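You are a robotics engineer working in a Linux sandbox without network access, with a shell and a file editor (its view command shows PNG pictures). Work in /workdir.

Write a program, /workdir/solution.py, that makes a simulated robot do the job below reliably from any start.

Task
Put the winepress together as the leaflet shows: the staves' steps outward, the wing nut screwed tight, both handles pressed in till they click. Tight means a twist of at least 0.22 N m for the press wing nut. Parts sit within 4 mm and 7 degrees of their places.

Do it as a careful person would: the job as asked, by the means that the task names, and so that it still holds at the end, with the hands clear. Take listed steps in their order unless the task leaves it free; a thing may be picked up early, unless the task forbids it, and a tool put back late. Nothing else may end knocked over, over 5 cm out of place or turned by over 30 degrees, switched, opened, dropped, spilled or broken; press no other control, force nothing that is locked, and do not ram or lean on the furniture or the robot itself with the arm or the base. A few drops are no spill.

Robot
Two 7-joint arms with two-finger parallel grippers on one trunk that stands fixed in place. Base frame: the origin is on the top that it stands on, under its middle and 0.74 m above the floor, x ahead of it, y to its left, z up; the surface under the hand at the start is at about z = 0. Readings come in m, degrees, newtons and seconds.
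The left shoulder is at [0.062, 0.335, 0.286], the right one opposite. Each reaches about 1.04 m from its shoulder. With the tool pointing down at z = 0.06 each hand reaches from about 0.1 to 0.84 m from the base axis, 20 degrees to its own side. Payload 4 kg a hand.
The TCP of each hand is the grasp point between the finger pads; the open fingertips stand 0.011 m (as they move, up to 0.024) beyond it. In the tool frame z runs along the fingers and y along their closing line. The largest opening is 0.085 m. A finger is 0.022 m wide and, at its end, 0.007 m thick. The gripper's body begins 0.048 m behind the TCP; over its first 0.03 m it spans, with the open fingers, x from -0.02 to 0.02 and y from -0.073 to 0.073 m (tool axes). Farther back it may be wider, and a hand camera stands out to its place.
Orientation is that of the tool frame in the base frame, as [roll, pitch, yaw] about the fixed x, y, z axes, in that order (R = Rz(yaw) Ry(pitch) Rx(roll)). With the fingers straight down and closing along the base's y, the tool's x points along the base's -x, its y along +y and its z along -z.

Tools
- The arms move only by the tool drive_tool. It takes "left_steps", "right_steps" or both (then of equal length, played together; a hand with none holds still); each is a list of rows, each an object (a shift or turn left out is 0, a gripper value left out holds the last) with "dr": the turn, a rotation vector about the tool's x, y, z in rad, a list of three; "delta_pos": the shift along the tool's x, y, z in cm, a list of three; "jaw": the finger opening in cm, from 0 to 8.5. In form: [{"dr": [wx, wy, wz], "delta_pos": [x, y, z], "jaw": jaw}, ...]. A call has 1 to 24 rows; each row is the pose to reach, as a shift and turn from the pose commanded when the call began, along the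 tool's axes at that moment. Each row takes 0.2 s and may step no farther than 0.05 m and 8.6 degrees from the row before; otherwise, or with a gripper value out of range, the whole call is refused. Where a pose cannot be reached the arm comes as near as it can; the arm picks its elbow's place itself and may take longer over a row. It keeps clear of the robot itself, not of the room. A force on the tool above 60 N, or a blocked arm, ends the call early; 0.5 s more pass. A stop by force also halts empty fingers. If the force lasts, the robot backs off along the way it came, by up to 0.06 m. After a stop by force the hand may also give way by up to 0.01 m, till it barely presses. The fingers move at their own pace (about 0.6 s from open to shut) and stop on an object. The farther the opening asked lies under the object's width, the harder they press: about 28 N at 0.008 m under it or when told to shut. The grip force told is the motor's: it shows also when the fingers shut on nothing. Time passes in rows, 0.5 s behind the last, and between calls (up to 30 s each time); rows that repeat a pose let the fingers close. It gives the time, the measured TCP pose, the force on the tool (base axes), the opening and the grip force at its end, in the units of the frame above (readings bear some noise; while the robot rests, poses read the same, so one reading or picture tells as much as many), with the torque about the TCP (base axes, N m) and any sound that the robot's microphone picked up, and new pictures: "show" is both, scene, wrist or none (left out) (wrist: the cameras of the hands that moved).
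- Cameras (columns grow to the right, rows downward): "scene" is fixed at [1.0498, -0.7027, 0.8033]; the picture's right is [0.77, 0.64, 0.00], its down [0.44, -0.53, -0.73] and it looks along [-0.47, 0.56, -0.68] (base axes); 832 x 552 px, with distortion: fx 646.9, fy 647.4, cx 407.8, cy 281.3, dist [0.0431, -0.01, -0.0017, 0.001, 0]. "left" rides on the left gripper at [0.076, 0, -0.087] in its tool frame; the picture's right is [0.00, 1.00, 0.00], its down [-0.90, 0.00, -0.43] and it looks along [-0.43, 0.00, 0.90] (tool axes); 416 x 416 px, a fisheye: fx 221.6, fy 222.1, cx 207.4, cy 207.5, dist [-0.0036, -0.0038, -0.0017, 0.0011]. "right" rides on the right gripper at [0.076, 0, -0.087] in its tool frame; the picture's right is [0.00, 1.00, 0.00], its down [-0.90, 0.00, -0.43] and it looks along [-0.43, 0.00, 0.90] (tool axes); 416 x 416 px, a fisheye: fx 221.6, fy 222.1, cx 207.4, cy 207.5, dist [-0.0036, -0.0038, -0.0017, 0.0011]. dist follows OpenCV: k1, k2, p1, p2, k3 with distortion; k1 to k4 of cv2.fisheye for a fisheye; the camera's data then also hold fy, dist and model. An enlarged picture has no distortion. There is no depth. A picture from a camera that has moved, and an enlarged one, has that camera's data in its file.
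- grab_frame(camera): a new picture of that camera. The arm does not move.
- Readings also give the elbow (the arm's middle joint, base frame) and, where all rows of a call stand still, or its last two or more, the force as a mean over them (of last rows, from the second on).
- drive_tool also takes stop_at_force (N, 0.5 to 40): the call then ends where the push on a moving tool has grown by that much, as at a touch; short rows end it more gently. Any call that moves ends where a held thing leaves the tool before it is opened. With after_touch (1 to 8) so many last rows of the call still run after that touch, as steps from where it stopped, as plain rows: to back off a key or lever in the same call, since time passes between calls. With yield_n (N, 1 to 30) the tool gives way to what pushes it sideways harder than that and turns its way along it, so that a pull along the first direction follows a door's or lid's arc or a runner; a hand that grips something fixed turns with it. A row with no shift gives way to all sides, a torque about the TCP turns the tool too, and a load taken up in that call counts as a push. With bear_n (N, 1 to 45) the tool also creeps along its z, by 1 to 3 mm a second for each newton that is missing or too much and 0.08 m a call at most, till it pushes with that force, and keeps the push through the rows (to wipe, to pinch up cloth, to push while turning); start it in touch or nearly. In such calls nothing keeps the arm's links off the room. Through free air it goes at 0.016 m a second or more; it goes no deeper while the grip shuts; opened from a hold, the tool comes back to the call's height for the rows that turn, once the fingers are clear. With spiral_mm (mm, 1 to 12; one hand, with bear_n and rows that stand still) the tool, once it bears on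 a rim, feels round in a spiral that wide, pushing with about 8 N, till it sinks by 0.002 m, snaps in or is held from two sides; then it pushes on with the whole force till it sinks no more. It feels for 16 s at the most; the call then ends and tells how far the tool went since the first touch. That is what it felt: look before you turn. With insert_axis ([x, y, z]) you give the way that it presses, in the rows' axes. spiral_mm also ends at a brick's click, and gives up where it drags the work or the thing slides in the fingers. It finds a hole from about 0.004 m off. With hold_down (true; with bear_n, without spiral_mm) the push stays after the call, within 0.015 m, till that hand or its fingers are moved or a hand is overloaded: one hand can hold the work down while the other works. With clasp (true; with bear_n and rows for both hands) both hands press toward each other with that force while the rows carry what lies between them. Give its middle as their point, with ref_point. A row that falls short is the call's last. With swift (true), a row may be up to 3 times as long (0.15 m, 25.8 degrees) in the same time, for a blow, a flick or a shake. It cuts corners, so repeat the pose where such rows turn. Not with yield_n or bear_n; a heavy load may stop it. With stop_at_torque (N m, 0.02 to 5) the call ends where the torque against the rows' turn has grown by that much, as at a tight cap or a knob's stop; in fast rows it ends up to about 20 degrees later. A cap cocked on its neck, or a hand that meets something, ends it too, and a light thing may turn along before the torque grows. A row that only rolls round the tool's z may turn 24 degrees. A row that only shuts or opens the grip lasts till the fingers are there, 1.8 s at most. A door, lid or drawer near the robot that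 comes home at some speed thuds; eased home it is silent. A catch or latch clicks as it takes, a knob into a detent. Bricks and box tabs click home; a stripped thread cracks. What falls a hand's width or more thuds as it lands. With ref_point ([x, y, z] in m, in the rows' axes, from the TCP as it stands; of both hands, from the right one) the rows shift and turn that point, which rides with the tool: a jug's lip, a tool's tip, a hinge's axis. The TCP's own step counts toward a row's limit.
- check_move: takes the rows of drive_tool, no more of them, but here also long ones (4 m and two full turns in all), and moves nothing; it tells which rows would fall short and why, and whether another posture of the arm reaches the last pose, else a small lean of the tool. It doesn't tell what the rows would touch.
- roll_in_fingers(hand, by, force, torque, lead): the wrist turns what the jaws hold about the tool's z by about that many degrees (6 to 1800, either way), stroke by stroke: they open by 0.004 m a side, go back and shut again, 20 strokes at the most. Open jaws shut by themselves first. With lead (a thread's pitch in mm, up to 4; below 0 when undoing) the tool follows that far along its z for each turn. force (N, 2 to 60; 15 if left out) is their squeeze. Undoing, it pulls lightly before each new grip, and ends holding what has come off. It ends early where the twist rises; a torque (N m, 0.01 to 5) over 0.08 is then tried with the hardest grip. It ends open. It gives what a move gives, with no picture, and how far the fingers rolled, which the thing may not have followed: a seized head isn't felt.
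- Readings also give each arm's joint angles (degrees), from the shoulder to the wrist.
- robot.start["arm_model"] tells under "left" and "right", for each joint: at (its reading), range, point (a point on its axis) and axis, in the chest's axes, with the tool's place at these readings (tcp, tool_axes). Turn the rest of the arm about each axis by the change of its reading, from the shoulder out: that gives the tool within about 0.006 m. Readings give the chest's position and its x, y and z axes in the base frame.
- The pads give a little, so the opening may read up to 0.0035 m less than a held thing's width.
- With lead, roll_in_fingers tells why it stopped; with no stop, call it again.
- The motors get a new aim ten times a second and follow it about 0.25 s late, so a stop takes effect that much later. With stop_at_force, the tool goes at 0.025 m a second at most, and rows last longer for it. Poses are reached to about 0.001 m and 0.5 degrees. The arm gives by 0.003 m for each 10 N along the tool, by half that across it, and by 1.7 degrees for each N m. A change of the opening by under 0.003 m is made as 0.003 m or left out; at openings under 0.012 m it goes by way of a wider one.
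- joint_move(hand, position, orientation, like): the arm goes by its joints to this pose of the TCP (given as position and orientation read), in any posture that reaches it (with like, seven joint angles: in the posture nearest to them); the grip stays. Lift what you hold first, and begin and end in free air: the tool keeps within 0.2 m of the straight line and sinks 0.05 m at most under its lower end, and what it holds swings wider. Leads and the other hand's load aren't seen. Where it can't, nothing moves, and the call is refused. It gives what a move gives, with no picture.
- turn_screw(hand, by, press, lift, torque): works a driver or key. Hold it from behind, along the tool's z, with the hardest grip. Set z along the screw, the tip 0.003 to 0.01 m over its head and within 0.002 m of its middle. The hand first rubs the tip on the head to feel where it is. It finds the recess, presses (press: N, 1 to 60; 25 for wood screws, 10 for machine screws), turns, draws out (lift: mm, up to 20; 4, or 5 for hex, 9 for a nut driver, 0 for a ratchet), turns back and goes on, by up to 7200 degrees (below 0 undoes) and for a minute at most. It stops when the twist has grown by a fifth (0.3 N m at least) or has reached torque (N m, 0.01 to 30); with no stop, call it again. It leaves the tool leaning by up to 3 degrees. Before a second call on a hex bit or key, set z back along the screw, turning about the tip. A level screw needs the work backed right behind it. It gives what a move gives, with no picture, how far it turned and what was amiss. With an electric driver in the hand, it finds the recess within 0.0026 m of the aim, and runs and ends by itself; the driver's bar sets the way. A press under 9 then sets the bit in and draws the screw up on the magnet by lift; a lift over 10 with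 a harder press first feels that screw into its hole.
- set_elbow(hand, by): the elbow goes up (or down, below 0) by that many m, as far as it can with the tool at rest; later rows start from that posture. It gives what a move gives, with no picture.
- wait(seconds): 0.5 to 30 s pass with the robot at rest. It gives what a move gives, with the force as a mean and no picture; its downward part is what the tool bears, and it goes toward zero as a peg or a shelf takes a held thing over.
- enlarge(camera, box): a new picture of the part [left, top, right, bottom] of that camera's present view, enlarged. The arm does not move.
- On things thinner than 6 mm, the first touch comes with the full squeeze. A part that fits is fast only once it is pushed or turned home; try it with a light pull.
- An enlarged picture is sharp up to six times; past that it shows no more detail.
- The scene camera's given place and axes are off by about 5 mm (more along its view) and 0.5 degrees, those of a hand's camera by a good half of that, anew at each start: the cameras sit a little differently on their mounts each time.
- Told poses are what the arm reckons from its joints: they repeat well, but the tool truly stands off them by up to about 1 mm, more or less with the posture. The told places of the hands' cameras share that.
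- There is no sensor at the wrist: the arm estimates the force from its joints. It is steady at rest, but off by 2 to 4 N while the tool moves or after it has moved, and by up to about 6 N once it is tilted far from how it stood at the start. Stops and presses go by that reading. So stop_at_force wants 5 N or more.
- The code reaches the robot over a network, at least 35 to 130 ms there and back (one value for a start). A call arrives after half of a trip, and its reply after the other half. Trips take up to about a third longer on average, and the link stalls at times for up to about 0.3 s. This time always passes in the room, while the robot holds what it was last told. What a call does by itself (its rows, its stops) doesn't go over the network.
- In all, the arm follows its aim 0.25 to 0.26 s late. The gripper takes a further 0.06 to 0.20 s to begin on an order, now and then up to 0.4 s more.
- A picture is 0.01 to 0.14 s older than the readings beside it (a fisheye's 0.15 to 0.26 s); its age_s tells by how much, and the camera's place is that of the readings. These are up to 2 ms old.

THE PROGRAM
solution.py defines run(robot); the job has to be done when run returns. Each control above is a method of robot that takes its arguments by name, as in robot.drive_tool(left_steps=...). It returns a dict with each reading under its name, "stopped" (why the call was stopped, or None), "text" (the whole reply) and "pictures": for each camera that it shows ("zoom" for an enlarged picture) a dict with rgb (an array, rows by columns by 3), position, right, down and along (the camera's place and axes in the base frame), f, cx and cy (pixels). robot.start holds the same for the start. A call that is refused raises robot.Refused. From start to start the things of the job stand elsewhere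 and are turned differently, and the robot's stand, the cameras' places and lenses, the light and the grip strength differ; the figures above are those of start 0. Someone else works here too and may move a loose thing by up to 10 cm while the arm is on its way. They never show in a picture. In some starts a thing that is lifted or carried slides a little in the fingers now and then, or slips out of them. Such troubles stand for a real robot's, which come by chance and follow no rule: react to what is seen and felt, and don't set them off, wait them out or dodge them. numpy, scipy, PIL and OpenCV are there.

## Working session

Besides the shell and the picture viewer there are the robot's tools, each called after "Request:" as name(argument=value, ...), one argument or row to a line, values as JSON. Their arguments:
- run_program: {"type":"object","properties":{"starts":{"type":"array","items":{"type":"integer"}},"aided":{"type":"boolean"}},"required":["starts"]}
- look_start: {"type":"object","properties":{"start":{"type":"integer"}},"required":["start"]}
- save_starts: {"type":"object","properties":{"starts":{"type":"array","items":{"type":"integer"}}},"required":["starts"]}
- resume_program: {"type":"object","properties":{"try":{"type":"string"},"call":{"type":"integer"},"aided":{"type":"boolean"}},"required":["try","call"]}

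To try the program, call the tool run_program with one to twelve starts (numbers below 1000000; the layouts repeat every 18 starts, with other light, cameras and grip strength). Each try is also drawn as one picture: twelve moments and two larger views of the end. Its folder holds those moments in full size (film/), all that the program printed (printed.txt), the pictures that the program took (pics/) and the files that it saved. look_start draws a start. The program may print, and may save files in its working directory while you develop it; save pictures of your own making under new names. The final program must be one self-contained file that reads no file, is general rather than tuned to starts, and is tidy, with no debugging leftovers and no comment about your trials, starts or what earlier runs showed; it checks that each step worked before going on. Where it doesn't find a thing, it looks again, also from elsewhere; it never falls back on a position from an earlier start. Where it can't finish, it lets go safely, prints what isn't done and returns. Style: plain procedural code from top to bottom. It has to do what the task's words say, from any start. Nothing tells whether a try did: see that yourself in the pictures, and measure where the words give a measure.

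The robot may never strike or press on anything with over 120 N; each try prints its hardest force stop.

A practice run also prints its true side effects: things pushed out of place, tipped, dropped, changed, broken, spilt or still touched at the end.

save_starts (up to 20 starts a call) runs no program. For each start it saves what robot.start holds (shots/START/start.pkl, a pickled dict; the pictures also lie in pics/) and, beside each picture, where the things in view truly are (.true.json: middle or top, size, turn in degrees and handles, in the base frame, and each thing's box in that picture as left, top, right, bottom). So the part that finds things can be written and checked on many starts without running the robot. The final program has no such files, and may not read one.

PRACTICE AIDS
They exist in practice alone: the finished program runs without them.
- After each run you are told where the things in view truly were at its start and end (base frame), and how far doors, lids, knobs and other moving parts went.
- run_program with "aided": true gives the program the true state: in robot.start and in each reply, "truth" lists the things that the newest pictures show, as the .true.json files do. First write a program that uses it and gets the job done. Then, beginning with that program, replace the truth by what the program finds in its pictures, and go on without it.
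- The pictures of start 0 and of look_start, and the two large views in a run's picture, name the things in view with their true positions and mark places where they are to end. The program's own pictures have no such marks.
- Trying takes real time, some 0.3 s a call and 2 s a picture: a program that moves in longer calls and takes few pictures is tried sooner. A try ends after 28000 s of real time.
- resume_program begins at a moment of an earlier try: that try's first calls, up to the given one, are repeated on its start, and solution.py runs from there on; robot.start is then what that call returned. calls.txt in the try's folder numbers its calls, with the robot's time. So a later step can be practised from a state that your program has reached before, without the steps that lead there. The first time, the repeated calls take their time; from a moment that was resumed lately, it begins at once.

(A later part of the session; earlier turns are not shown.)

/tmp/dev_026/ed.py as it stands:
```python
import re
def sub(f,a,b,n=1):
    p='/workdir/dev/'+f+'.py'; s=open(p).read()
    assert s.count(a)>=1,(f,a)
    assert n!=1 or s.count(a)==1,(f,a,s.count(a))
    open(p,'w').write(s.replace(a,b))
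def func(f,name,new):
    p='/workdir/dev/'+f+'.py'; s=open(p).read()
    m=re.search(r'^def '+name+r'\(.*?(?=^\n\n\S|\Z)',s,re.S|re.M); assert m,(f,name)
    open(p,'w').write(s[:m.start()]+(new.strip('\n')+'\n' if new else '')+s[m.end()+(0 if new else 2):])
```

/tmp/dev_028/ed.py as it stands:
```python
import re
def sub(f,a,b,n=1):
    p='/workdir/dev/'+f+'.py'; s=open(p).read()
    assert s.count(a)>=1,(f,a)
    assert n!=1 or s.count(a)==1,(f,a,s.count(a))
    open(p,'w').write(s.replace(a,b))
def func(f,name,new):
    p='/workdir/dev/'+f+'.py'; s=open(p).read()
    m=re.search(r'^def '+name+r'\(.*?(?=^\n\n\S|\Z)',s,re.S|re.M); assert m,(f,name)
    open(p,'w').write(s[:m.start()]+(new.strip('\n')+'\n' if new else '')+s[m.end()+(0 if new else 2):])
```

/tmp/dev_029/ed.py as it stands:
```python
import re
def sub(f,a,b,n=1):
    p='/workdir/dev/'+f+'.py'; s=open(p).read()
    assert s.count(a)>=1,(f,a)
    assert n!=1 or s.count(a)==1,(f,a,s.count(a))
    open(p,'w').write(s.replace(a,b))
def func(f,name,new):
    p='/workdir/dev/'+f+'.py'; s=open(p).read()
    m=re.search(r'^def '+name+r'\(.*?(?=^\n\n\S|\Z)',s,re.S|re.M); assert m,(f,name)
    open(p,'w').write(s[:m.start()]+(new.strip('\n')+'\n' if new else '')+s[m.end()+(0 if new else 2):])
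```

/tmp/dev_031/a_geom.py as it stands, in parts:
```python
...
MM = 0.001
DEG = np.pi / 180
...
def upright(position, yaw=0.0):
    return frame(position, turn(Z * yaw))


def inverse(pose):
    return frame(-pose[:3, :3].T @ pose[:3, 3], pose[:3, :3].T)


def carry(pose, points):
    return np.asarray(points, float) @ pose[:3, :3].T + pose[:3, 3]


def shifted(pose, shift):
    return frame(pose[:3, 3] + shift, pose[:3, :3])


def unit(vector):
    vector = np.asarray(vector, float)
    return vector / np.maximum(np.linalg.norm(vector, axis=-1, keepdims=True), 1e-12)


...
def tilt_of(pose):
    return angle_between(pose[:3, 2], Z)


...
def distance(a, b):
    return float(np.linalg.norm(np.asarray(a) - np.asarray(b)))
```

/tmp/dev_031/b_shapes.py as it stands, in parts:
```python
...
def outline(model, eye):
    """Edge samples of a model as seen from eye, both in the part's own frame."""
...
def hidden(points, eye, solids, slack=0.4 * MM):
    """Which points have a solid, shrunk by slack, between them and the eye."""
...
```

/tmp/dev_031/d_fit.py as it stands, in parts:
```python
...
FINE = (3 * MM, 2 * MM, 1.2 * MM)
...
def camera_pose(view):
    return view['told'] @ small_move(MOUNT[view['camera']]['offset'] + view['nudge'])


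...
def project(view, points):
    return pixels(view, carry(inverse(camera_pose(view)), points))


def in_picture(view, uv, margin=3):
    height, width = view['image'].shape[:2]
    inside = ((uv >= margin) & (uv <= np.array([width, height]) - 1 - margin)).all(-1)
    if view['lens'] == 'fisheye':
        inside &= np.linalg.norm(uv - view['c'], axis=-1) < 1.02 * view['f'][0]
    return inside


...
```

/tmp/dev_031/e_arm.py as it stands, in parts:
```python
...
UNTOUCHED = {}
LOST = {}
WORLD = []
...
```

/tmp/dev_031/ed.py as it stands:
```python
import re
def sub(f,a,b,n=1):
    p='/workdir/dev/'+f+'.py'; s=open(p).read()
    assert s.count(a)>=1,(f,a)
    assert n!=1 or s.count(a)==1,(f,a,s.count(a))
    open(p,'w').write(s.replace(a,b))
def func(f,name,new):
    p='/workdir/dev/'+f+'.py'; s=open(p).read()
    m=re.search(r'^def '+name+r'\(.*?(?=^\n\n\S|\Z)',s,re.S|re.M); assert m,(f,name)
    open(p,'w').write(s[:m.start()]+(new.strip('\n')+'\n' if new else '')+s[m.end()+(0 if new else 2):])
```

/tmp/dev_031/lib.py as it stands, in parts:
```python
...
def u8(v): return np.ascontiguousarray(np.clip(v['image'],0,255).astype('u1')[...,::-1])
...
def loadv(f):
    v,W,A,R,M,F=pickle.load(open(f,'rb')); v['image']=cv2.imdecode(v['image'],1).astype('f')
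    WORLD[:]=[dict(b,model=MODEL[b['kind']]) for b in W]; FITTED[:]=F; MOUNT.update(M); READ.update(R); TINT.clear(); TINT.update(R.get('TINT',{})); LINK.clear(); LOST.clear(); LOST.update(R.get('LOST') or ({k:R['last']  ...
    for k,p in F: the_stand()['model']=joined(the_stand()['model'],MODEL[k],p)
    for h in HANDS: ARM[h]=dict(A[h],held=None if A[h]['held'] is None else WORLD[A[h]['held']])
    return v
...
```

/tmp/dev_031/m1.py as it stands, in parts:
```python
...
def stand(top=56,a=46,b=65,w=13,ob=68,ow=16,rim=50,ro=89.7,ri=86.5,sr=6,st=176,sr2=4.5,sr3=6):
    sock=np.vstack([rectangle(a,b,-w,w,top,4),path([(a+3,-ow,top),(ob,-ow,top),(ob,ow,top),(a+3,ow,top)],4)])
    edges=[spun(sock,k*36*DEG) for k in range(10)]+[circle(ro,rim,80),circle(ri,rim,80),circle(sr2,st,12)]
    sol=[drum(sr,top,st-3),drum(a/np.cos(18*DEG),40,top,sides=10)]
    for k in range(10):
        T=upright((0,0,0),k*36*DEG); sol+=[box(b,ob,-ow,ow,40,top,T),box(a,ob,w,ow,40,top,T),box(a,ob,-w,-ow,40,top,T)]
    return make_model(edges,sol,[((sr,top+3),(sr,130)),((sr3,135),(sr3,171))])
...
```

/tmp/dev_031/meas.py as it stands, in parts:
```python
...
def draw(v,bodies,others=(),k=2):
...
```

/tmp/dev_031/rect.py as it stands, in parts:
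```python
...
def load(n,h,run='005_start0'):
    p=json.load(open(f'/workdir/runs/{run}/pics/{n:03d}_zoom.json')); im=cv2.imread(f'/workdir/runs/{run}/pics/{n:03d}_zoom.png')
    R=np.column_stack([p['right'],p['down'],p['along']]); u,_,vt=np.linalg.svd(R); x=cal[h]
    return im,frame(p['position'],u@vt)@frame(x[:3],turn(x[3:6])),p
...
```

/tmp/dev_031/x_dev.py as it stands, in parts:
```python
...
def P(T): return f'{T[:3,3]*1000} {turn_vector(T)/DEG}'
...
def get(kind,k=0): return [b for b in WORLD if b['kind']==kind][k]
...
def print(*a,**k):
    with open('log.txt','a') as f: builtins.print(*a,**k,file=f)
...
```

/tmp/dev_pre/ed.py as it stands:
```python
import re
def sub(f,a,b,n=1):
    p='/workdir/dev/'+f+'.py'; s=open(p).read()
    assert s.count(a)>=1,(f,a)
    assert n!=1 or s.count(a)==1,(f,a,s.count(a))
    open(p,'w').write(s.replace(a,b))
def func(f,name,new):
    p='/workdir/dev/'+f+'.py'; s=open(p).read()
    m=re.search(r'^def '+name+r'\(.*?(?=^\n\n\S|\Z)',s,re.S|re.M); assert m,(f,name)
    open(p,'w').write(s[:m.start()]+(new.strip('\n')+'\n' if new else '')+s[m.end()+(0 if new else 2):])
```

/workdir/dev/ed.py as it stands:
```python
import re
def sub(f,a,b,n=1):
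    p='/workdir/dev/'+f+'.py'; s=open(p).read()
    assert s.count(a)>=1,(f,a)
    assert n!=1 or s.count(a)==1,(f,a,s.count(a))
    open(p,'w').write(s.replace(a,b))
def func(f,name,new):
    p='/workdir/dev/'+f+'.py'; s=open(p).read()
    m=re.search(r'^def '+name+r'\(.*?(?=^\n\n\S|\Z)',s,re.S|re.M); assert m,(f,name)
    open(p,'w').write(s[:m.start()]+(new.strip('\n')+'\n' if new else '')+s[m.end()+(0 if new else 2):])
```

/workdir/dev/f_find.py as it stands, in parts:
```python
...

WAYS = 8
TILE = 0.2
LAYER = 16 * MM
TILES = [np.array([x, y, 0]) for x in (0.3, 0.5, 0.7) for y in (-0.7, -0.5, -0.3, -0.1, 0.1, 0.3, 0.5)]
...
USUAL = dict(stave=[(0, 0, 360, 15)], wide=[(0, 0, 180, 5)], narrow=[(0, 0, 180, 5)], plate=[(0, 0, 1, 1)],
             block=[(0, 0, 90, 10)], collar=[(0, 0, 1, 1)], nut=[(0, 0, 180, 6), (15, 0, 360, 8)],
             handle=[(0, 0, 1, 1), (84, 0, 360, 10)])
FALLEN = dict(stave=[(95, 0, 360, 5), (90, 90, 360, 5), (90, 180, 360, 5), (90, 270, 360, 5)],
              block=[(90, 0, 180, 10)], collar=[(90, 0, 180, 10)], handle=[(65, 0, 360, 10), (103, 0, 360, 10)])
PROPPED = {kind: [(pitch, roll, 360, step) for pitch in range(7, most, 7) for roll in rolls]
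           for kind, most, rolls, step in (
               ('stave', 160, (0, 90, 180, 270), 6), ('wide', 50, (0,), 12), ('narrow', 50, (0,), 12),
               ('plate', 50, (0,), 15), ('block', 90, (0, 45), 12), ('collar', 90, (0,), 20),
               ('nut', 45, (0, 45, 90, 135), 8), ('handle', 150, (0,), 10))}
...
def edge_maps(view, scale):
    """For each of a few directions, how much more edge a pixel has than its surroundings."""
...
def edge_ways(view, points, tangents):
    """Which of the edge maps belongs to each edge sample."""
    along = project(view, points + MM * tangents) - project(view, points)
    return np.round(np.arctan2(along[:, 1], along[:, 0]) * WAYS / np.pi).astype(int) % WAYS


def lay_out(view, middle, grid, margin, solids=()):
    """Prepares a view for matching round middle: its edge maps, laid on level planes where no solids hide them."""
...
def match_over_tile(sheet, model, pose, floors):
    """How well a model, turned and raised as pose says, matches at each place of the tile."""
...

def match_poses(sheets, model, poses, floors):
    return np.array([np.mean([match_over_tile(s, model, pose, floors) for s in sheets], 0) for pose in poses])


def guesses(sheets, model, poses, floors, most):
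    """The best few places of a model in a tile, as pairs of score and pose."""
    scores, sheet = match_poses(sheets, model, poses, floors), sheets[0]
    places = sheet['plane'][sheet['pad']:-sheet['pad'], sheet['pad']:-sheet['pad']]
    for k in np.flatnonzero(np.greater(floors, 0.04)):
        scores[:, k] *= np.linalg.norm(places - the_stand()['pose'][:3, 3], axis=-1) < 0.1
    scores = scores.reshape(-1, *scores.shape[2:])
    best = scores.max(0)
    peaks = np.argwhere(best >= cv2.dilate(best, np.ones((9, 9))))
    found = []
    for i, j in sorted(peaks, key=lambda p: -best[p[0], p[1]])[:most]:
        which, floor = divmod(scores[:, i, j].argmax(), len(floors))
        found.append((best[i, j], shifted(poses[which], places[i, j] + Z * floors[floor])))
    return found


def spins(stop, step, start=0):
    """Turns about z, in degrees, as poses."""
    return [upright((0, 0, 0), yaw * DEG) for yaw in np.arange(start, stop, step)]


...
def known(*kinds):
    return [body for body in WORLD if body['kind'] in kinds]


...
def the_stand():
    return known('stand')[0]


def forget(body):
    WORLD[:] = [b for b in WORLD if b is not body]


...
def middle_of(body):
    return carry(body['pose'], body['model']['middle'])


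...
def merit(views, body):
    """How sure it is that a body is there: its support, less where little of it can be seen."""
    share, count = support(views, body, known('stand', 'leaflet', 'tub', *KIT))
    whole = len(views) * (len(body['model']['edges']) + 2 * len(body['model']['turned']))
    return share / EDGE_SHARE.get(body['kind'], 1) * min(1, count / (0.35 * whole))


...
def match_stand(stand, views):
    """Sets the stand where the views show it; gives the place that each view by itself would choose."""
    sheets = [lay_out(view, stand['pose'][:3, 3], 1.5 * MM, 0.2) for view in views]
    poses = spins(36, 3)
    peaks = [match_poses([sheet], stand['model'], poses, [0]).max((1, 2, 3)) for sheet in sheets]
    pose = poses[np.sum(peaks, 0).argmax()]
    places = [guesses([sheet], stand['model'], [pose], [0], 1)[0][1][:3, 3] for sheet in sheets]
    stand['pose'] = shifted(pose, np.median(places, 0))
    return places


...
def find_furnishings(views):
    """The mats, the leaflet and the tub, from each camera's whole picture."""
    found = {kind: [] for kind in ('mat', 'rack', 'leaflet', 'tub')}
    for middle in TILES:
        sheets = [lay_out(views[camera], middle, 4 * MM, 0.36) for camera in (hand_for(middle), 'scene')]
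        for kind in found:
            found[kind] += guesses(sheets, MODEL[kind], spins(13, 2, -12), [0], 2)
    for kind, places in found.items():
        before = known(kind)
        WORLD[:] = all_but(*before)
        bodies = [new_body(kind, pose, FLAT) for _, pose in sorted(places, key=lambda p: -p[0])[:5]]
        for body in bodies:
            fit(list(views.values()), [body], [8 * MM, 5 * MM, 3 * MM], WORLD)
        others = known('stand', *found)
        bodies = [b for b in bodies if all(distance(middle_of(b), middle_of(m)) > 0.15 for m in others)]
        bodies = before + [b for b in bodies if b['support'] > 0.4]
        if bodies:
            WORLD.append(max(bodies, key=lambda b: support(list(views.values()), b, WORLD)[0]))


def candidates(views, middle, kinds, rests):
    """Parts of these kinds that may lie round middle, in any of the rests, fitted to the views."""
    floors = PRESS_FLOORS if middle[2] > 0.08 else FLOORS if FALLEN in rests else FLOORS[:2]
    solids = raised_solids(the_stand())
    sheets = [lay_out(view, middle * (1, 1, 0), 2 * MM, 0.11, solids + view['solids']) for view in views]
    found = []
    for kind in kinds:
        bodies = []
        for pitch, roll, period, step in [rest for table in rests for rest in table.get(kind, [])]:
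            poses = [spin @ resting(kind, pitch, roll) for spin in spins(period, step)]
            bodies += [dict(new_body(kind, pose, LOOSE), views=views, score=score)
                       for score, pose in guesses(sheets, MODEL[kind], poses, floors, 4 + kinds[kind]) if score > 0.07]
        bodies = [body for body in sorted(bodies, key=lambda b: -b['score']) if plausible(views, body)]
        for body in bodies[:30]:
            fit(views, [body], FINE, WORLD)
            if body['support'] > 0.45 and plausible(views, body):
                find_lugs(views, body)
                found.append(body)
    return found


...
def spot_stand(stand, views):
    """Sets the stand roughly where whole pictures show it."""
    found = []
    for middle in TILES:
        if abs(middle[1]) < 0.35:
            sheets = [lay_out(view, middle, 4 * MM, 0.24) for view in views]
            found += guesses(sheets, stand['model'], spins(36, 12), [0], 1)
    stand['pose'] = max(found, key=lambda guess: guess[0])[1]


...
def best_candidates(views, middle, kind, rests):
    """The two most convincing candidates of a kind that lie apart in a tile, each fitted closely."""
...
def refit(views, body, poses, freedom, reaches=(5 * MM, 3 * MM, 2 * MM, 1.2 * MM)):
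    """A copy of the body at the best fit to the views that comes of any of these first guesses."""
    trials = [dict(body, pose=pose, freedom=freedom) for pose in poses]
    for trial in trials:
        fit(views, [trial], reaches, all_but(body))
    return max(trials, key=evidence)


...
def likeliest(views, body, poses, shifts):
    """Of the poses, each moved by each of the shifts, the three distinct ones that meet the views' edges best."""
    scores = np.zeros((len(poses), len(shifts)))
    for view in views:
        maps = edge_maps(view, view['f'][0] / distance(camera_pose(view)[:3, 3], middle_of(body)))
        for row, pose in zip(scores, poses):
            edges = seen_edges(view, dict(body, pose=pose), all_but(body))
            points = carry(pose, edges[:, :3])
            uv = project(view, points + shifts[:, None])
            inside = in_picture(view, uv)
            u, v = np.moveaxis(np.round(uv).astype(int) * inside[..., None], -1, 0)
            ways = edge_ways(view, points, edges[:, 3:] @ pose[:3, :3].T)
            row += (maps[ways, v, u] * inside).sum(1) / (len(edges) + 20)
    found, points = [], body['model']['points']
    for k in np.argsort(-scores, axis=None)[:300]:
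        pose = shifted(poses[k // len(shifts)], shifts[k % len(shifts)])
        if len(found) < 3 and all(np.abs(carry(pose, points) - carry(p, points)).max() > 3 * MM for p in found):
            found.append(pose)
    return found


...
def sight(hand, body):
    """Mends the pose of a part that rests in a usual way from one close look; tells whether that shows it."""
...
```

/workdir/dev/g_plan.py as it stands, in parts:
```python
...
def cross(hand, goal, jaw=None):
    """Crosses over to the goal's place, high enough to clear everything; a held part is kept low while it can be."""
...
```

View /workdir/pics/m.png

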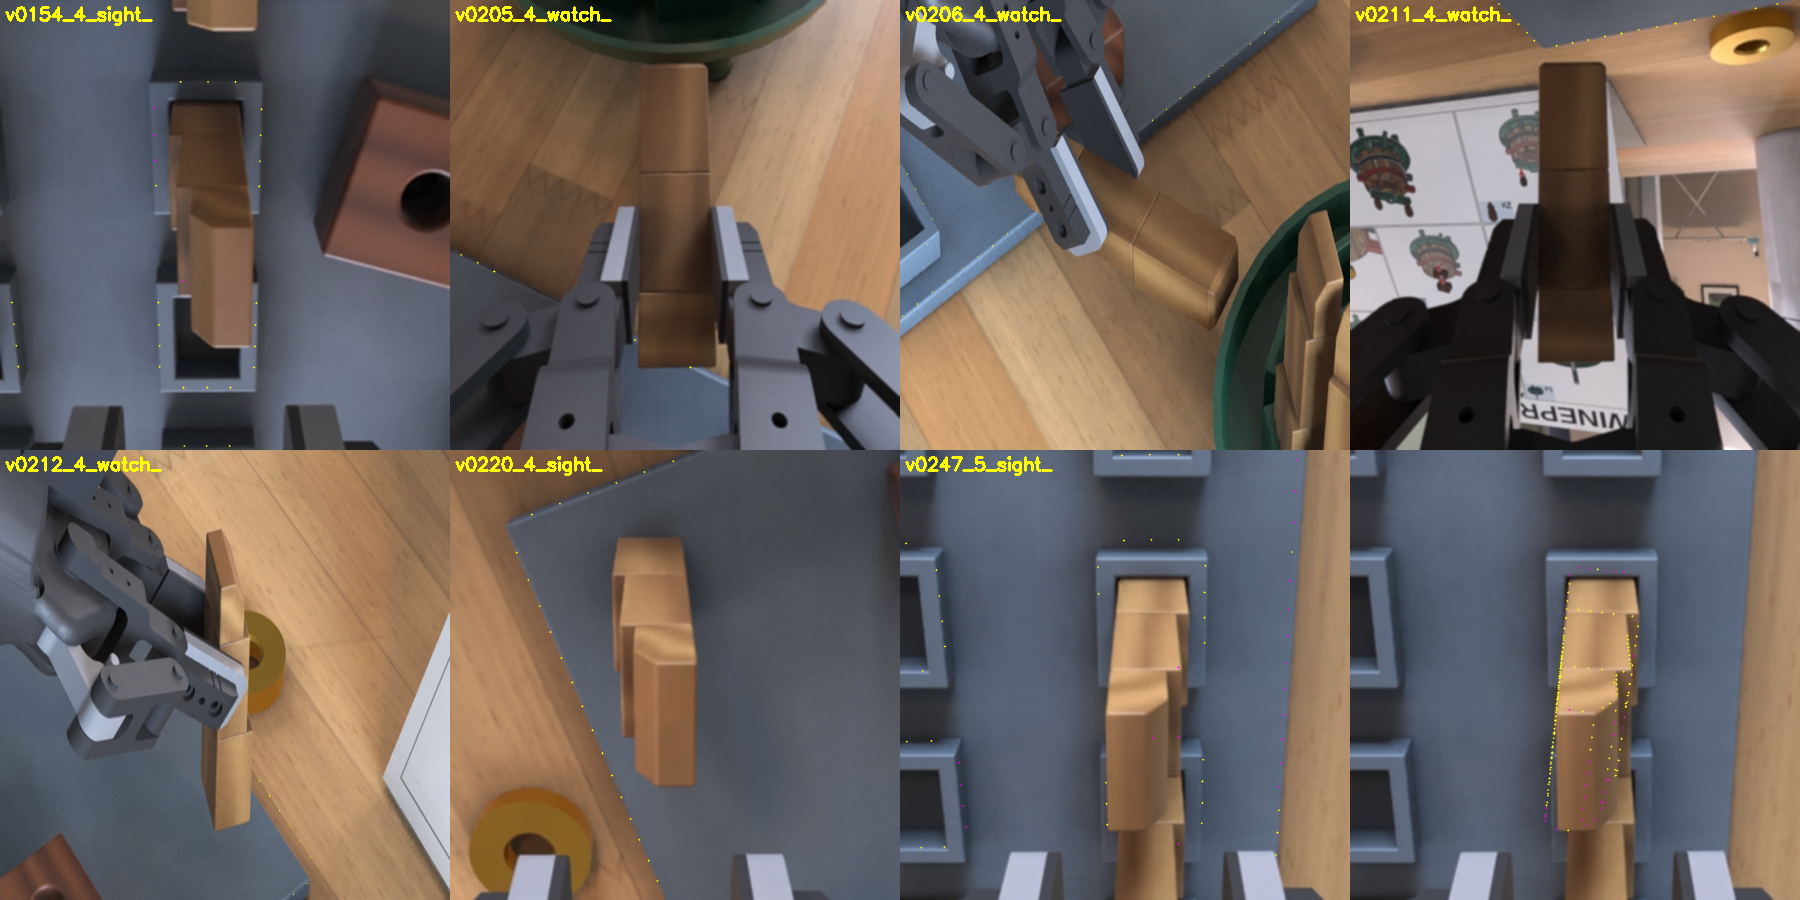

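```bash
cd /workdir/runs/032_start10; grep -v "^      " log.txt | cut -c1-200 | sed -n '/^DROP/,$p' | head -30; ls | grep tile_views | head -30; cat /workdir/dev/b_shapes.py
```

```text
DROP 3 stave [203s #137 590r] [ 596.39 -160.71  178.17] low 128 r 120
Trying again: dropped on purpose.
world [208s #157 1150r]  {'stave': 1}
world [208s #169 4169r] stave(585,-20,110;-159,157|0.86) {}
Trying again: the stave is not where it was seen.
world [553s #206 5076r]  {'stave': 1}
world [553s #218 6104r] stave(602,-140,52;12,36|0.94) {}
  study [823s #232 6187r] [ 601.81 -140.66   51.77] up [-0.15 -0.56  0.81] low 3.5 0.92
  take [823s #232 6188r] right [ 601.56 -118.25  100.36] cost 1.8 crowd 0.0 lean 10,30 w 11 jaw 23 
  watch [849s #239 6224r] [-0.76 -0.07 -1.27] [ 0.84 -0.9   1.19] st [0. 0.] 0.0 stave=0.99/282
  watch [854s #243 6238r] [ 0.19  0.6  -0.39] [ 0.37  1.74 -0.49] st [-0.06  0.71] 0.0 stave=0.82/283 stand=0.86/1462
  watch [856s #246 6245r] [0.63 0.04 0.01] [-0.31 -0.62  0.9 ] st [-0.44 -1.72] 0.1 stave=0.96/278 stand=0.89/1048
  push [860s #248 6254r] True [0.45 0.06 1.29] F [-0.1  0.5  6.7] o 0.014 q [  11   38   -5   95  -37   29 -108]
  seat [863s #252 6260r] True [ 0.23 -0.07  0.82] [0.04 0.18 0.04] st [-0.22 -0.25] stave=0.94/306 stand=0.96/961
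== 4 stave [863s #252 6261r]
  sight [867s #255 6268r] True [-2.74 -0.43 -0.  ] [-0.   -0.    0.23] z 8.0 tilt 0 0.92
  take [867s #255 6268r] right [ 633.   -248.65  113.11] cost 1.1 crowd 0.0 lean 0,0 w 11 jaw 23 
  watch [875s #262 6283r] [-1.63  0.82  0.  ] [-1.03 -0.55 -0.38] st [0. 0.] 0.0 stave=0.96/338
  watch [883s #269 6303r] [ 3.12 -1.39 -1.38] [ 1.01  0.6  -2.15] st [1.15 1.73] -0.2 stave=0.89/310 stand=0.82/1636
  watch [885s #272 6309r] [-0.46  1.08  0.02] [-0.51  0.01  1.99] st [ 0.17 -0.8 ] 0.1 stave=0.92/265 stand=0.90/1061
  push [889s #274 6319r] True [-0.02 -0.06  1.58] F [ 0.2 -0.6  5.9] o 0.0108 q [ 26  49 -16  63  13  69 -23]
  seat [892s #278 6327r] True [0.21 0.27 0.53] [ 0.25 -0.07  1.59] st [-0.08  0.42] stave=0.95/281 stand=0.93/839
== 5 stave [892s #278 6327r]
Stopped: test time is up. Not done: stave, stave, stave, stave, stave, wide hoop, narrow hoop, press plate, press block, press block, thrust collar, wing nut, handle, handle.
END [898s #281 6337r] 5 stand [581.44 -40.9   -0.  ] [  -0.     -0.   -179.35]
    stave r 55.1 z 37.6 tilt 0.3 yaw -144.2;    stave r 55.9 z 36.7 tilt 0.1 yaw -179.9;    stave r 55.1 z 37.3 tilt 0.1 yaw -108.1;    stave r 55.7 z 36.8 tilt 0.2 yaw 144.0;    stave r 55.7 z 36.5 t
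v0032_0_tile_views_left.pkl
v0033_0_tile_views_scene.pkl
v0034_0_tile_views_left.pkl
v0035_0_tile_views_scene.pkl
v0036_0_tile_views_left.pkl
v0037_0_tile_views_scene.pkl
v0038_0_tile_views_left.pkl
v0039_0_tile_views_scene.pkl
v0040_0_tile_views_right.pkl
v0041_0_tile_views_scene.pkl
v0042_0_tile_views_right.pkl
v0043_0_tile_views_scene.pkl
v0044_0_tile_views_right.pkl
v0045_0_tile_views_scene.pkl
v0046_0_tile_views_right.pkl
v0047_0_tile_views_scene.pkl
v0144_3_tile_views_right.pkl
v0145_3_tile_views_scene.pkl
v0146_3_tile_views_right.pkl
v0147_3_tile_views_scene.pkl
v0148_3_tile_views_right.pkl
v0149_3_tile_views_scene.pkl
v0150_3_tile_views_right.pkl
v0151_3_tile_views_scene.pkl
v0152_3_tile_views_right.pkl
v0153_3_tile_views_scene.pkl
v0154_3_tile_views_right.pkl
v0155_3_tile_views_scene.pkl
v0156_3_tile_views_right.pkl
v0157_3_tile_views_scene.pkl


# ---------------------------------------------------------------- edge models
# A model holds edge samples (point and tangent), turned profiles whose outline depends on the
# view, and convex solids that hide what is behind them. Its sizes are given in millimetres.

def line(a, b, step=3.0):
    a, b = np.array(a, float), np.array(b, float)
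    count = max(1, int(round(distance(a, b) / step)) - 1)
    points = a + np.outer(np.arange(1, count + 1) / (count + 1), b - a)
    return np.hstack([points * MM, np.tile(unit(b - a), (count, 1))])


def path(points, step=3.0):
    return np.vstack([line(a, b, step) for a, b in zip(points[:-1], points[1:])])


def rectangle(x0, x1, y0, y1, z, step=3.0):
    return path([(x0, y0, z), (x1, y0, z), (x1, y1, z), (x0, y1, z), (x0, y0, z)], step)


def circle(radius, z, count, x=0.0):
    a = (np.arange(count) + 0.5) * 2 * np.pi / count
    points = np.column_stack([x + radius * np.cos(a), radius * np.sin(a), np.full(count, z)])
    return np.hstack([points * MM, np.column_stack([-np.sin(a), np.cos(a), 0 * a])])


def spun(edges, angle):
    return np.hstack([edges[:, :3] @ turn(Z * angle).T, edges[:, 3:] @ turn(Z * angle).T])


def box(x0, x1, y0, y1, z0, z1, pose=np.eye(4)):
    middle = np.array([x0 + x1, y0 + y1, z0 + z1]) * MM / 2
    half = np.abs([x1 - x0, y1 - y0, z1 - z0]) * MM / 2
    return dict(middle=carry(pose, middle), normals=np.vstack([pose[:3, :3].T, -pose[:3, :3].T]),
                reach=np.tile(half, 2), radius=np.linalg.norm(half))


def drum(radius, z0, z1, pose=np.eye(4), sides=16):
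    normals = np.array([level(2 * np.pi * k / sides) for k in range(sides)] + [Z, -Z])
    side = radius * MM * np.cos(np.pi / sides)
    half = abs(z1 - z0) * MM / 2
    return dict(middle=carry(pose, Z * (z0 + z1) * MM / 2), normals=normals @ pose[:3, :3].T,
                reach=np.array([side] * sides + [half, half]), radius=np.hypot(radius * MM, half))


def ring_wall(inner, outer, z0, z1, pieces=20):
    half = inner * np.tan(np.pi / pieces)
    far = np.sqrt(outer ** 2 - half ** 2)
    return [box(inner, far, -half, half, z0, z1, upright((0, 0, 0), 2 * np.pi * k / pieces))
            for k in range(pieces)]


def make_model(edges, solids, profiles=()):
    """profiles: pairs of (radius, height) points of a surface turned about the part's z."""
    rows = []
    for (r0, z0), (r1, z1) in profiles:
        samples = line((r0, 0, z0), (r1, 0, z1), 2.5)
        rows.append(samples[:, [0, 2, 3, 5]])
    edges = np.vstack(edges)
    turned = np.vstack(rows) if rows else np.zeros((0, 4))
    points = np.vstack([edges[:, :3]] + [circle(r / MM, z / MM, 8)[:, :3] for r, z in turned[:, :2]])
    middle = (points.min(0) + points.max(0)) / 2
    return dict(edges=edges, turned=turned, solids=list(solids), points=points, middle=middle,
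                radius=np.linalg.norm(points - middle, axis=1).max())


def outline(model, eye):
    """Edge samples of a model as seen from eye, both in the part's own frame."""
    r, z, dr, dz = model['turned'].T
    if len(r) == 0:
        return model['edges']
    cosine = (r + (eye[2] - z) * dr / dz) / max(np.hypot(eye[0], eye[1]), 1e-9)
    keep = np.abs(cosine) < 0.9
    r, z, dr, dz, cosine = r[keep], z[keep], dr[keep], dz[keep], cosine[keep]
    rows = [model['edges']]
    for side in (1, -1):
        a = heading(eye) + side * np.arccos(cosine)
        rows.append(np.column_stack([r * np.cos(a), r * np.sin(a), z, dr * np.cos(a), dr * np.sin(a), dz]))
    return np.vstack(rows)


def placed(solids, pose):
    return [dict(s, middle=carry(pose, s['middle']), normals=s['normals'] @ pose[:3, :3].T) for s in solids]


def joined(model, part, pose):
    """A model with a part fixed to it at a pose."""
    rotation = pose[:3, :3]
    edges = np.hstack([carry(pose, part['edges'][:, :3]), part['edges'][:, 3:] @ rotation.T])
    both = dict(model, edges=np.vstack([model['edges'], edges]), solids=model['solids'] + placed(part['solids'], pose),
                points=np.vstack([model['points'], carry(pose, part['points'])]))
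    if np.hypot(*pose[:2, 3]) < 2 * MM:
        both['turned'] = np.vstack([model['turned'], part['turned'] + (0, pose[2, 3], 0, 0)])
    both['radius'] = np.linalg.norm(both['points'] - model['middle'], axis=1).max()
    return both


def hidden(points, eye, solids, slack=0.4 * MM):
    """Which points have a solid, shrunk by slack, between them and the eye."""
    covered = np.zeros(len(points), bool)
    if not solids or not len(points):
        return covered
    rays = points - eye
    length = np.linalg.norm(rays, axis=1)
    rays = rays / length[:, None]
    middles = np.array([s['middle'] for s in solids]) - eye
    radii = np.array([s['radius'] for s in solids]) - min(slack, 0)
    along = rays @ middles.T
    near = ((middles ** 2).sum(1) - along ** 2 < radii ** 2) & (along < length[:, None] + radii)
    for k in np.flatnonzero(near.any(0)):
        solid, index = solids[k], np.flatnonzero(near[:, k] & ~covered)
        slope = rays[index] @ solid['normals'].T
        slope[np.abs(slope) < 1e-9] = 1e-9
        cut = (solid['reach'] - slack + solid['normals'] @ middles[k]) / slope
        enter = np.where(slope < 0, cut, 0).max(1)
        leave = np.where(slope > 0, cut, length[index, None]).min(1)
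        covered[index[enter < np.minimum(leave, length[index])]] = True
    return covered


def gap(points, solids, most=0.03):
    """How near the points come to the solids, up to most; below 0 they are inside one."""
    if not solids:
        return most
    middles = np.array([s['middle'] for s in solids])
    outside = np.maximum(0, np.maximum(points.min(0) - middles, middles - points.max(0)))
    bounds = np.linalg.norm(outside, axis=1) - [s['radius'] for s in solids]
    for k in np.argsort(bounds):
        if bounds[k] > most:
            break
        solid = solids[k]
        beyond = (points - solid['middle']) @ solid['normals'].T - solid['reach']
        least = beyond.max(1).min()
        if 0 < least < most and len(solid['reach']) == 6:
            least = np.linalg.norm(np.maximum(beyond, 0), axis=1).min()
        most = min(most, least)
    return most
```

```bash
cd /workdir/runs/032_start3; cat > /tmp/t.py <<'E'
exec(open('/workdir/dev/lib.py').read())
v=loadv('v0247_5_sight_right.pkl'); look=lambda *a:v
body=min(known('stave'),key=lambda b:distance(b['pose'][:2,3],(.632,-.25)))
for k in range(3):
    t=time.time(); r=sight('right',body); print(r,P(body['pose']),merit([v],body),time.time()-t)
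E
python3 /tmp/t.py
```

```text
True [ 635.67 -260.58    8.  ] [ 0.    0.   -6.97] 0.826946340074072 0.4767622947692871
True [ 635.67 -260.56    8.  ] [ 0.    0.   -6.96] 0.8322051119472452 0.487926721572876
True [ 635.67 -260.58    8.  ] [ 0.    0.   -6.96] 0.8270402773332062 0.47429943084716797
```

```bash
cd /workdir/runs/032_start3; cat > /tmp/t.py <<'E'
exec(open('/workdir/dev/lib.py').read())
v=loadv('v0247_5_sight_right.pkl'); look=lambda *a:v
body=min(known('stave'),key=lambda b:distance(b['pose'][:2,3],(.632,-.25)))
forget(body)
res=[]
for x in (632,635,638):
  for y in (-258,-261):
    for a in (-7,-3,0,3):
        p=upright((x*MM,y*MM,8*MM),a*DEG)
        t=refit([v],body,[p],np.array([4*MM,4*MM,1e-5,.05,.05,.2]),FINE); res.append((merit([v],t),t))
res.sort(key=lambda r:-r[0])
for m,t in res[:8]: print(round(m,2),P(t['pose']))
WORLD[:]=[b for b in WORLD]
a=draw(v,[res[0][1]],WORLD)
cv2.imwrite('/workdir/pics/m.png',np.hstack([cv2.resize(a,(800,800)),cv2.resize(u8(v),(800,800))]))
E
python3 /tmp/t.py
```

```text
0.94 [ 637.16 -258.01    8.  ] [ 1.56 -0.06 -0.  ]
0.94 [ 637.19 -258.01    8.  ] [ 1.56 -0.08 -0.  ]
0.94 [ 637.19 -258.01    8.  ] [ 1.56 -0.08  0.  ]
0.94 [ 637.16 -258.01    8.  ] [ 1.56 -0.06 -0.01]
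0.93 [ 636.93 -262.21    8.  ] [-1.37  0.01 -0.54]
0.91 [ 637.06 -262.22    8.  ] [-1.42  0.03  0.22]
0.91 [ 634.47 -262.01    8.  ] [-1.02  1.27 -4.06]
0.9 [ 634.5  -262.02    8.  ] [-1.02  1.26 -4.03]
```

View /workdir/pics/m.png

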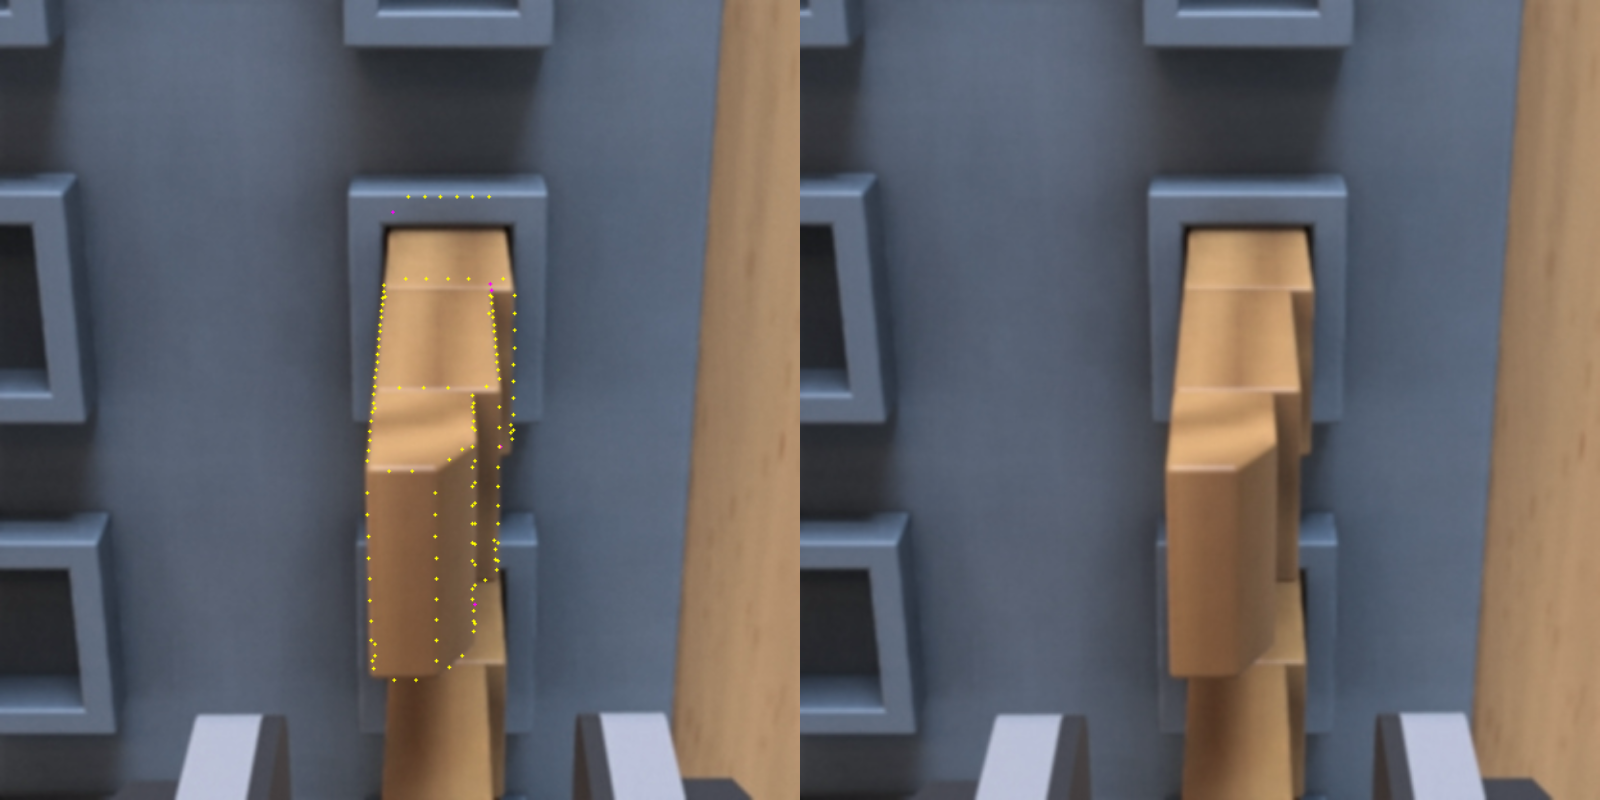

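```bash
cd /workdir/runs/032_start10; cat > /tmp/t.py <<'E'
exec(open('/workdir/dev/lib.py').read())
import cProfile,pstats
UNTOUCHED.update(pickle.load(open('state3.pkl','rb'))[5][3])
def tile(n):
    import glob
    return [loadv(glob.glob(f'v{k:04d}_*')[0]) for k in (n,n+1)]
vs=tile(144); place=LOST['stave']*(1,1,0); print(place,the_stand()['pose'][:3,3])
pr=cProfile.Profile(); pr.enable()
for rests in ([USUAL,FALLEN],[USUAL,FALLEN,PROPPED]):
    t=time.time(); b=best_candidates(vs,place,'stave',rests); print(time.time()-t,[(middle_of(x)*1000,round(tilt_of(x['pose'])/DEG),round(merit(vs,x),2),round(x['score'],2)) for x in b])
pr.disable(); pstats.Stats(pr).sort_stats('cumtime').print_stats(28)
E
python3 /tmp/t.py 2>&1 | cut -c1-170 | grep -v "^$"
```

```text
[ 0.6  -0.16  0.  ] [ 0.58 -0.04 -0.  ]
5.673731327056885 []
103.24238634109497 [(array([ 595.01, -136.17,  100.19]), 131, 0.58, np.float64(0.15)), (array([ 562.22, -187.22,   49.07]), 140, 0.61, np.float64(0.15))]
         21319333 function calls (21318977 primitive calls) in 108.928 seconds
   Ordered by: cumulative time
   List reduced from 349 to 28 due to restriction <28>
   ncalls  tottime  percall  cumtime  percall filename:lineno(function)
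        2    0.006    0.003  108.916   54.458 <string>:1268(best_candidates)
        2    0.014    0.007   89.157   44.579 <string>:1140(candidates)
       98    0.113    0.001   85.514    0.873 <string>:958(guesses)
       98    0.126    0.001   85.160    0.869 <string>:954(match_poses)
    11808   64.389    0.005   83.846    0.007 <string>:932(match_over_tile)
        4    0.000    0.000   19.696    4.924 <string>:1274(<genexpr>)
        2    0.028    0.014   19.696    9.848 <string>:1407(best_twin)
       16    3.201    0.200   18.884    1.180 <string>:1346(likeliest)
  5799410    2.391    0.000    9.559    0.000 <string>:918(layer)
    38173    4.438    0.000    7.260    0.000 <string>:189(hidden)
    28099    0.062    0.000    6.579    0.000 <string>:429(project)
   339547    5.915    0.000    5.915    0.000 {method 'reduce' of 'numpy.ufunc' objects}
  5799436    5.838    0.000    5.838    0.000 {built-in method builtins.round}
       36    3.074    0.085    5.226    0.145 <string>:884(edge_maps)
    30587    3.151    0.000    3.767    0.000 <string>:409(pixels)
     2883    1.018    0.000    3.620    0.001 <string>:433(in_picture)
   323717    2.739    0.000    2.793    0.000 <string>:44(carry)
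     1158    0.141    0.000    2.753    0.002 <string>:445(seen_edges)
     4359    0.009    0.000    2.602    0.001 {method 'all' of 'numpy.ndarray' objects}
      500    0.013    0.000    2.049    0.004 <string>:1091(plausible)
    12608    0.257    0.000    1.812    0.000 <string>:901(edge_ways)
    43176    0.291    0.000    1.432    0.000 <string>:405(camera_pose)
       38    0.053    0.001    1.407    0.037 <string>:507(fit)
      612    1.233    0.002    1.233    0.002 {GaussianBlur}
    43176    0.066    0.000    1.140    0.000 <string>:401(small_move)
```

```bash
cd /workdir; cp -r dev /tmp/dev_032; cat > /tmp/e.py <<'E'
exec(open('/workdir/dev/ed.py').read())
func('f_find','edge_maps','''def edge_maps(view, middle):
    """For each of a few directions, how much more edge a pixel has than its surroundings, for things at middle."""
    scale = 1.2 ** round(np.log(view['f'][0] / distance(camera_pose(view)[:3, 3], middle)) / np.log(1.2))
    if view.get('scale') != scale:
        image = cv2.GaussianBlur(view['image'], (0, 0), max(0.4, 0.5 * MM * scale))
        light = image.mean(-1, keepdims=True) + 40
        gx, gy = (cv2.Sobel(image, cv2.CV_32F, k, 1 - k) / 8 / light for k in (1, 0))
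        xx, yy, xy = (gx * gx).sum(-1), (gy * gy).sum(-1), (gx * gy).sum(-1)
        strength = np.sqrt(np.hypot(xx - yy, 2 * xy))
        strength = strength ** 2 / (strength ** 2 + 0.025 ** 2)
        way = 0.5 * np.arctan2(2 * xy, xx - yy) + np.pi / 2
        responses = [strength * np.cos(way - k * np.pi / WAYS) ** 8 for k in range(WAYS)]
        maps = [cv2.GaussianBlur(response, (0, 0), max(0.6, MM * scale))
                - cv2.GaussianBlur(response, (0, 0), max(3, 7 * MM * scale)) for response in responses]
        view.update(scale=scale, maps=np.round(FULL_EDGE * np.array(maps)).astype(np.int16))
    return view['maps']
''')
sub('f_find',"WAYS = 8\n","WAYS = 8\nFULL_EDGE = 250\n")
func('f_find','lay_out','''def lay_out(view, middle, grid, margin, floors=(0,), solids=()):
    """Prepares a view for matching things that stand round middle, on floors of these heights."""
    pad = int(margin / grid)
    count = int(TILE / grid) + 1
    steps = (np.arange(count + 2 * pad) - pad - (count - 1) / 2) * grid
    plane = middle + np.stack(np.broadcast_arrays(steps[:, None], steps[None], 0.0), -1)
    return dict(view=view, maps=edge_maps(view, middle), plane=plane, pad=pad, count=count, grid=grid,
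                middle=middle, floors=floors, solids=solids, planes={}, layers={})
''')
func('f_find','layer','''def laid_flat(sheet, height):
    """A view's edge maps, laid on the level plane at a height, where no solids hide it."""
    key = round(height / MM)
    if key not in sheet['planes']:
        view, plane = sheet['view'], sheet['plane'] + Z * height
        eye, coarse = camera_pose(view)[:3, 3], plane[::2, ::2]
        ahead = coarse + unit(eye - coarse) * LAYER
        covered = hidden(ahead.reshape(-1, 3), eye, sheet['solids'], -MM).reshape(coarse.shape[:2])
        uv = project(view, plane)
        inside = in_picture(view, uv) & ~covered.repeat(2, 0).repeat(2, 1)[:len(plane), :len(plane)]
        u, v = np.moveaxis(np.round(uv).astype(int) * inside[..., None], -1, 0)
        sheet['planes'][key] = sheet['maps'][:, v, u] * inside
    return sheet['planes'][key]


def layer(sheet, index):
    """The laid maps at so many layers over each of the floors."""
    if index not in sheet['layers']:
        sheet['layers'][index] = np.stack([laid_flat(sheet, floor + index * LAYER) for floor in sheet['floors']], -1)
    return sheet['layers'][index]
''')
func('f_find','match_over_tile','''def match_over_tile(sheet, model, pose):
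    """How well a model, turned and raised as pose says, matches at each place of the tile and on each floor."""
    view, count = sheet['view'], sheet['count']
    pose, eye = shifted(pose, sheet['middle']), camera_pose(view)[:3, 3]
    own_eye = carry(inverse(pose), eye)
    edges = outline(model, own_eye)
    edges = edges[np.argsort(np.arange(len(edges)) * 0.618034 % 1)[:220]]
    edges = edges[~hidden(edges[:, :3], own_eye, model['solids'])][:110]
    points, tangents = carry(pose, edges[:, :3]), edges[:, 3:] @ pose[:3, :3].T
    ways = edge_ways(view, points, tangents)
    across = np.linalg.norm(np.cross(unit(points - eye), tangents), axis=1) > 0.4
    indices = np.round(points[:, 2] / LAYER).astype(int)
    points = eye + (points - eye) * ((indices * LAYER - eye[2]) / (points[:, 2] - eye[2]))[:, None]
    cells = np.round((points - sheet['middle'])[:, :2] / sheet['grid']).astype(int) + sheet['pad']
    inside = (cells >= 0).all(1) & (cells <= 2 * sheet['pad']).all(1)
    total = np.zeros((count, count, len(sheet['floors'])), np.int16)
    for i, j, index, way in np.column_stack([cells, indices, ways])[across & inside].tolist():
        total += layer(sheet, index)[way, i:i + count, j:j + count]
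    return total / np.float32(FULL_EDGE * max(across.sum(), 12))
''')
s=open('/workdir/dev/f_find.py').read()
a=s.index('def match_poses'); b=s.index('def guesses'); open('/workdir/dev/f_find.py','w').write(s[:a]+s[b:])
func('f_find','guesses','''def guesses(sheets, model, poses, most):
    """The best few places of a model in a tile, as pairs of score and pose; the high floors are the stand's."""
    sheet, floors = sheets[0], np.array(sheets[0]['floors'])
    places = sheet['plane'][sheet['pad']:-sheet['pad'], sheet['pad']:-sheet['pad']]
    scores = np.array([sum(match_over_tile(s, model, pose) for s in sheets) for pose in poses])
    best = scores.max(0) / len(sheets)
    if floors.max() > 0.04:
        best[(np.linalg.norm(places - the_stand()['pose'][:3, 3], axis=-1) > 0.1)[..., None] & (floors > 0.04)] = 0
    top = best.max(-1)
    peaks = np.argwhere(top >= cv2.dilate(top, np.ones((9, 9))))
    found = []
    for i, j in sorted(peaks, key=lambda p: -top[p[0], p[1]])[:most]:
        k = best[i, j].argmax()
        found.append((top[i, j], shifted(poses[scores[:, i, j, k].argmax()], places[i, j] + Z * floors[k])))
    return found
''')
sub('f_find',"""    peaks = [match_poses([sheet], stand['model'], poses, [0]).max((1, 2, 3)) for sheet in sheets]
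    pose = poses[np.sum(peaks, 0).argmax()]
    places = [guesses([sheet], stand['model'], [pose], [0], 1)[0][1][:3, 3] for sheet in sheets]
""","""    pose = max(poses, key=lambda pose: sum(match_over_tile(sheet, stand['model'], pose).max() for sheet in sheets))
    places = [guesses([sheet], stand['model'], [pose], 1)[0][1][:3, 3] for sheet in sheets]
""")
sub('f_find',"""    poses = spins(36, 3)
    pose = max(poses, key=lambda pose: sum(match_over_tile(sheet, stand['model'], pose).max() for sheet in sheets))
""","""    pose = max(spins(36, 3), key=lambda spin: sum(match_over_tile(s, stand['model'], spin).max() for s in sheets))
""")
sub('f_find',"spins(13, 2, -12), [0], 2)","spins(13, 2, -12), 2)")
sub('f_find',"spins(36, 12), [0], 1)","spins(36, 12), 1)")
sub('f_find',"2 * MM, 0.11, solids + view['solids'])","2 * MM, 0.11, floors, solids + view['solids'])")
sub('f_find',"poses, floors, 4 + kinds[kind])","poses, 4 + kinds[kind])")
sub('f_find',"""edge_maps(view, view['f'][0] / distance(camera_pose(view)[:3, 3], middle_of(body)))""","edge_maps(view, middle_of(body))")
E
python3 /tmp/e.py; cd runs/032_start10; python3 /tmp/t.py 2>&1 | cut -c1-170 | grep -v "^$" | head -24
```

```text
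[ 0.6  -0.16  0.  ] [ 0.58 -0.04 -0.  ]
5.723498344421387 []
102.13654470443726 [(array([ 601.89, -139.04,   51.06]), 36, 0.76, np.float32(0.12)), (array([ 562.04, -181.13,   41.7 ]), 140, 0.61, np.float32(0.14))]
         8628766 function calls (8628404 primitive calls) in 107.871 seconds
   Ordered by: cumulative time
   List reduced from 344 to 28 due to restriction <28>
   ncalls  tottime  percall  cumtime  percall filename:lineno(function)
        2    0.001    0.001  107.860   53.930 <string>:1271(best_candidates)
        2    0.013    0.007   93.262   46.631 <string>:1143(candidates)
       98    0.063    0.001   90.112    0.920 <string>:962(guesses)
     5904    0.233    0.000   89.755    0.015 {built-in method builtins.sum}
    17712    0.081    0.000   89.521    0.005 <string>:966(<genexpr>)
    11808   79.385    0.007   89.440    0.008 <string>:941(match_over_tile)
        4    0.000    0.000   14.531    3.633 <string>:1277(<genexpr>)
        2    0.002    0.001   14.531    7.265 <string>:1410(best_twin)
       16    3.222    0.201   13.802    0.863 <string>:1349(likeliest)
    37741    4.053    0.000    6.713    0.000 <string>:189(hidden)
    28095    0.053    0.000    5.996    0.000 <string>:429(project)
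   354701    5.139    0.000    5.139    0.000 {method 'reduce' of 'numpy.ufunc' objects}
     2879    1.019    0.000    3.795    0.001 <string>:433(in_picture)
    30431    2.945    0.000    3.445    0.000 <string>:409(pixels)
    28015    0.026    0.000    2.883    0.000 {method 'all' of 'numpy.ndarray' objects}
   327570    2.654    0.000    2.705    0.000 <string>:44(carry)
```

```bash
cd /workdir; cat > /tmp/e.py <<'E'
exec(open('/workdir/dev/ed.py').read())
sub('f_find',"""        sheet['layers'][index] = np.stack([laid_flat(sheet, floor + index * LAYER) for floor in sheet['floors']], -1)
""","""        planes = [laid_flat(sheet, floor + index * LAYER) for floor in sheet['floors']]
        sheet['layers'][index] = np.ascontiguousarray(np.stack(planes, -1))
""")
E
python3 /tmp/e.py; cd runs/032_start10; python3 /tmp/t.py 2>&1 | cut -c1-170 | grep -v "^$" | head -24
```

```text
[ 0.6  -0.16  0.  ] [ 0.58 -0.04 -0.  ]
1.8353114128112793 []
32.05000638961792 [(array([ 601.89, -139.04,   51.06]), 36, 0.76, np.float32(0.12)), (array([ 562.04, -181.13,   41.7 ]), 140, 0.61, np.float32(0.14))]
         8628792 function calls (8628430 primitive calls) in 33.896 seconds
   Ordered by: cumulative time
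   List reduced from 345 to 28 due to restriction <28>
   ncalls  tottime  percall  cumtime  percall filename:lineno(function)
        2    0.001    0.001   33.885   16.943 <string>:1272(best_candidates)
        2    0.012    0.006   19.002    9.501 <string>:1144(candidates)
       98    0.047    0.000   15.919    0.162 <string>:963(guesses)
     5904    0.132    0.000   15.616    0.003 {built-in method builtins.sum}
    17712    0.023    0.000   15.484    0.001 <string>:967(<genexpr>)
    11808    8.314    0.001   15.461    0.001 <string>:942(match_over_tile)
        4    0.000    0.000   14.811    3.703 <string>:1278(<genexpr>)
        2    0.002    0.001   14.811    7.406 <string>:1411(best_twin)
       16    3.243    0.203   14.093    0.881 <string>:1350(likeliest)
    28095    0.047    0.000    5.955    0.000 <string>:429(project)
    37741    3.389    0.000    5.693    0.000 <string>:189(hidden)
   354701    4.820    0.000    4.820    0.000 {method 'reduce' of 'numpy.ufunc' objects}
     2879    1.062    0.000    3.755    0.001 <string>:433(in_picture)
    30431    3.028    0.000    3.449    0.000 <string>:409(pixels)
    28015    0.019    0.000    2.777    0.000 {method 'all' of 'numpy.ndarray' objects}
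   327570    2.680    0.000    2.731    0.000 <string>:44(carry)
```

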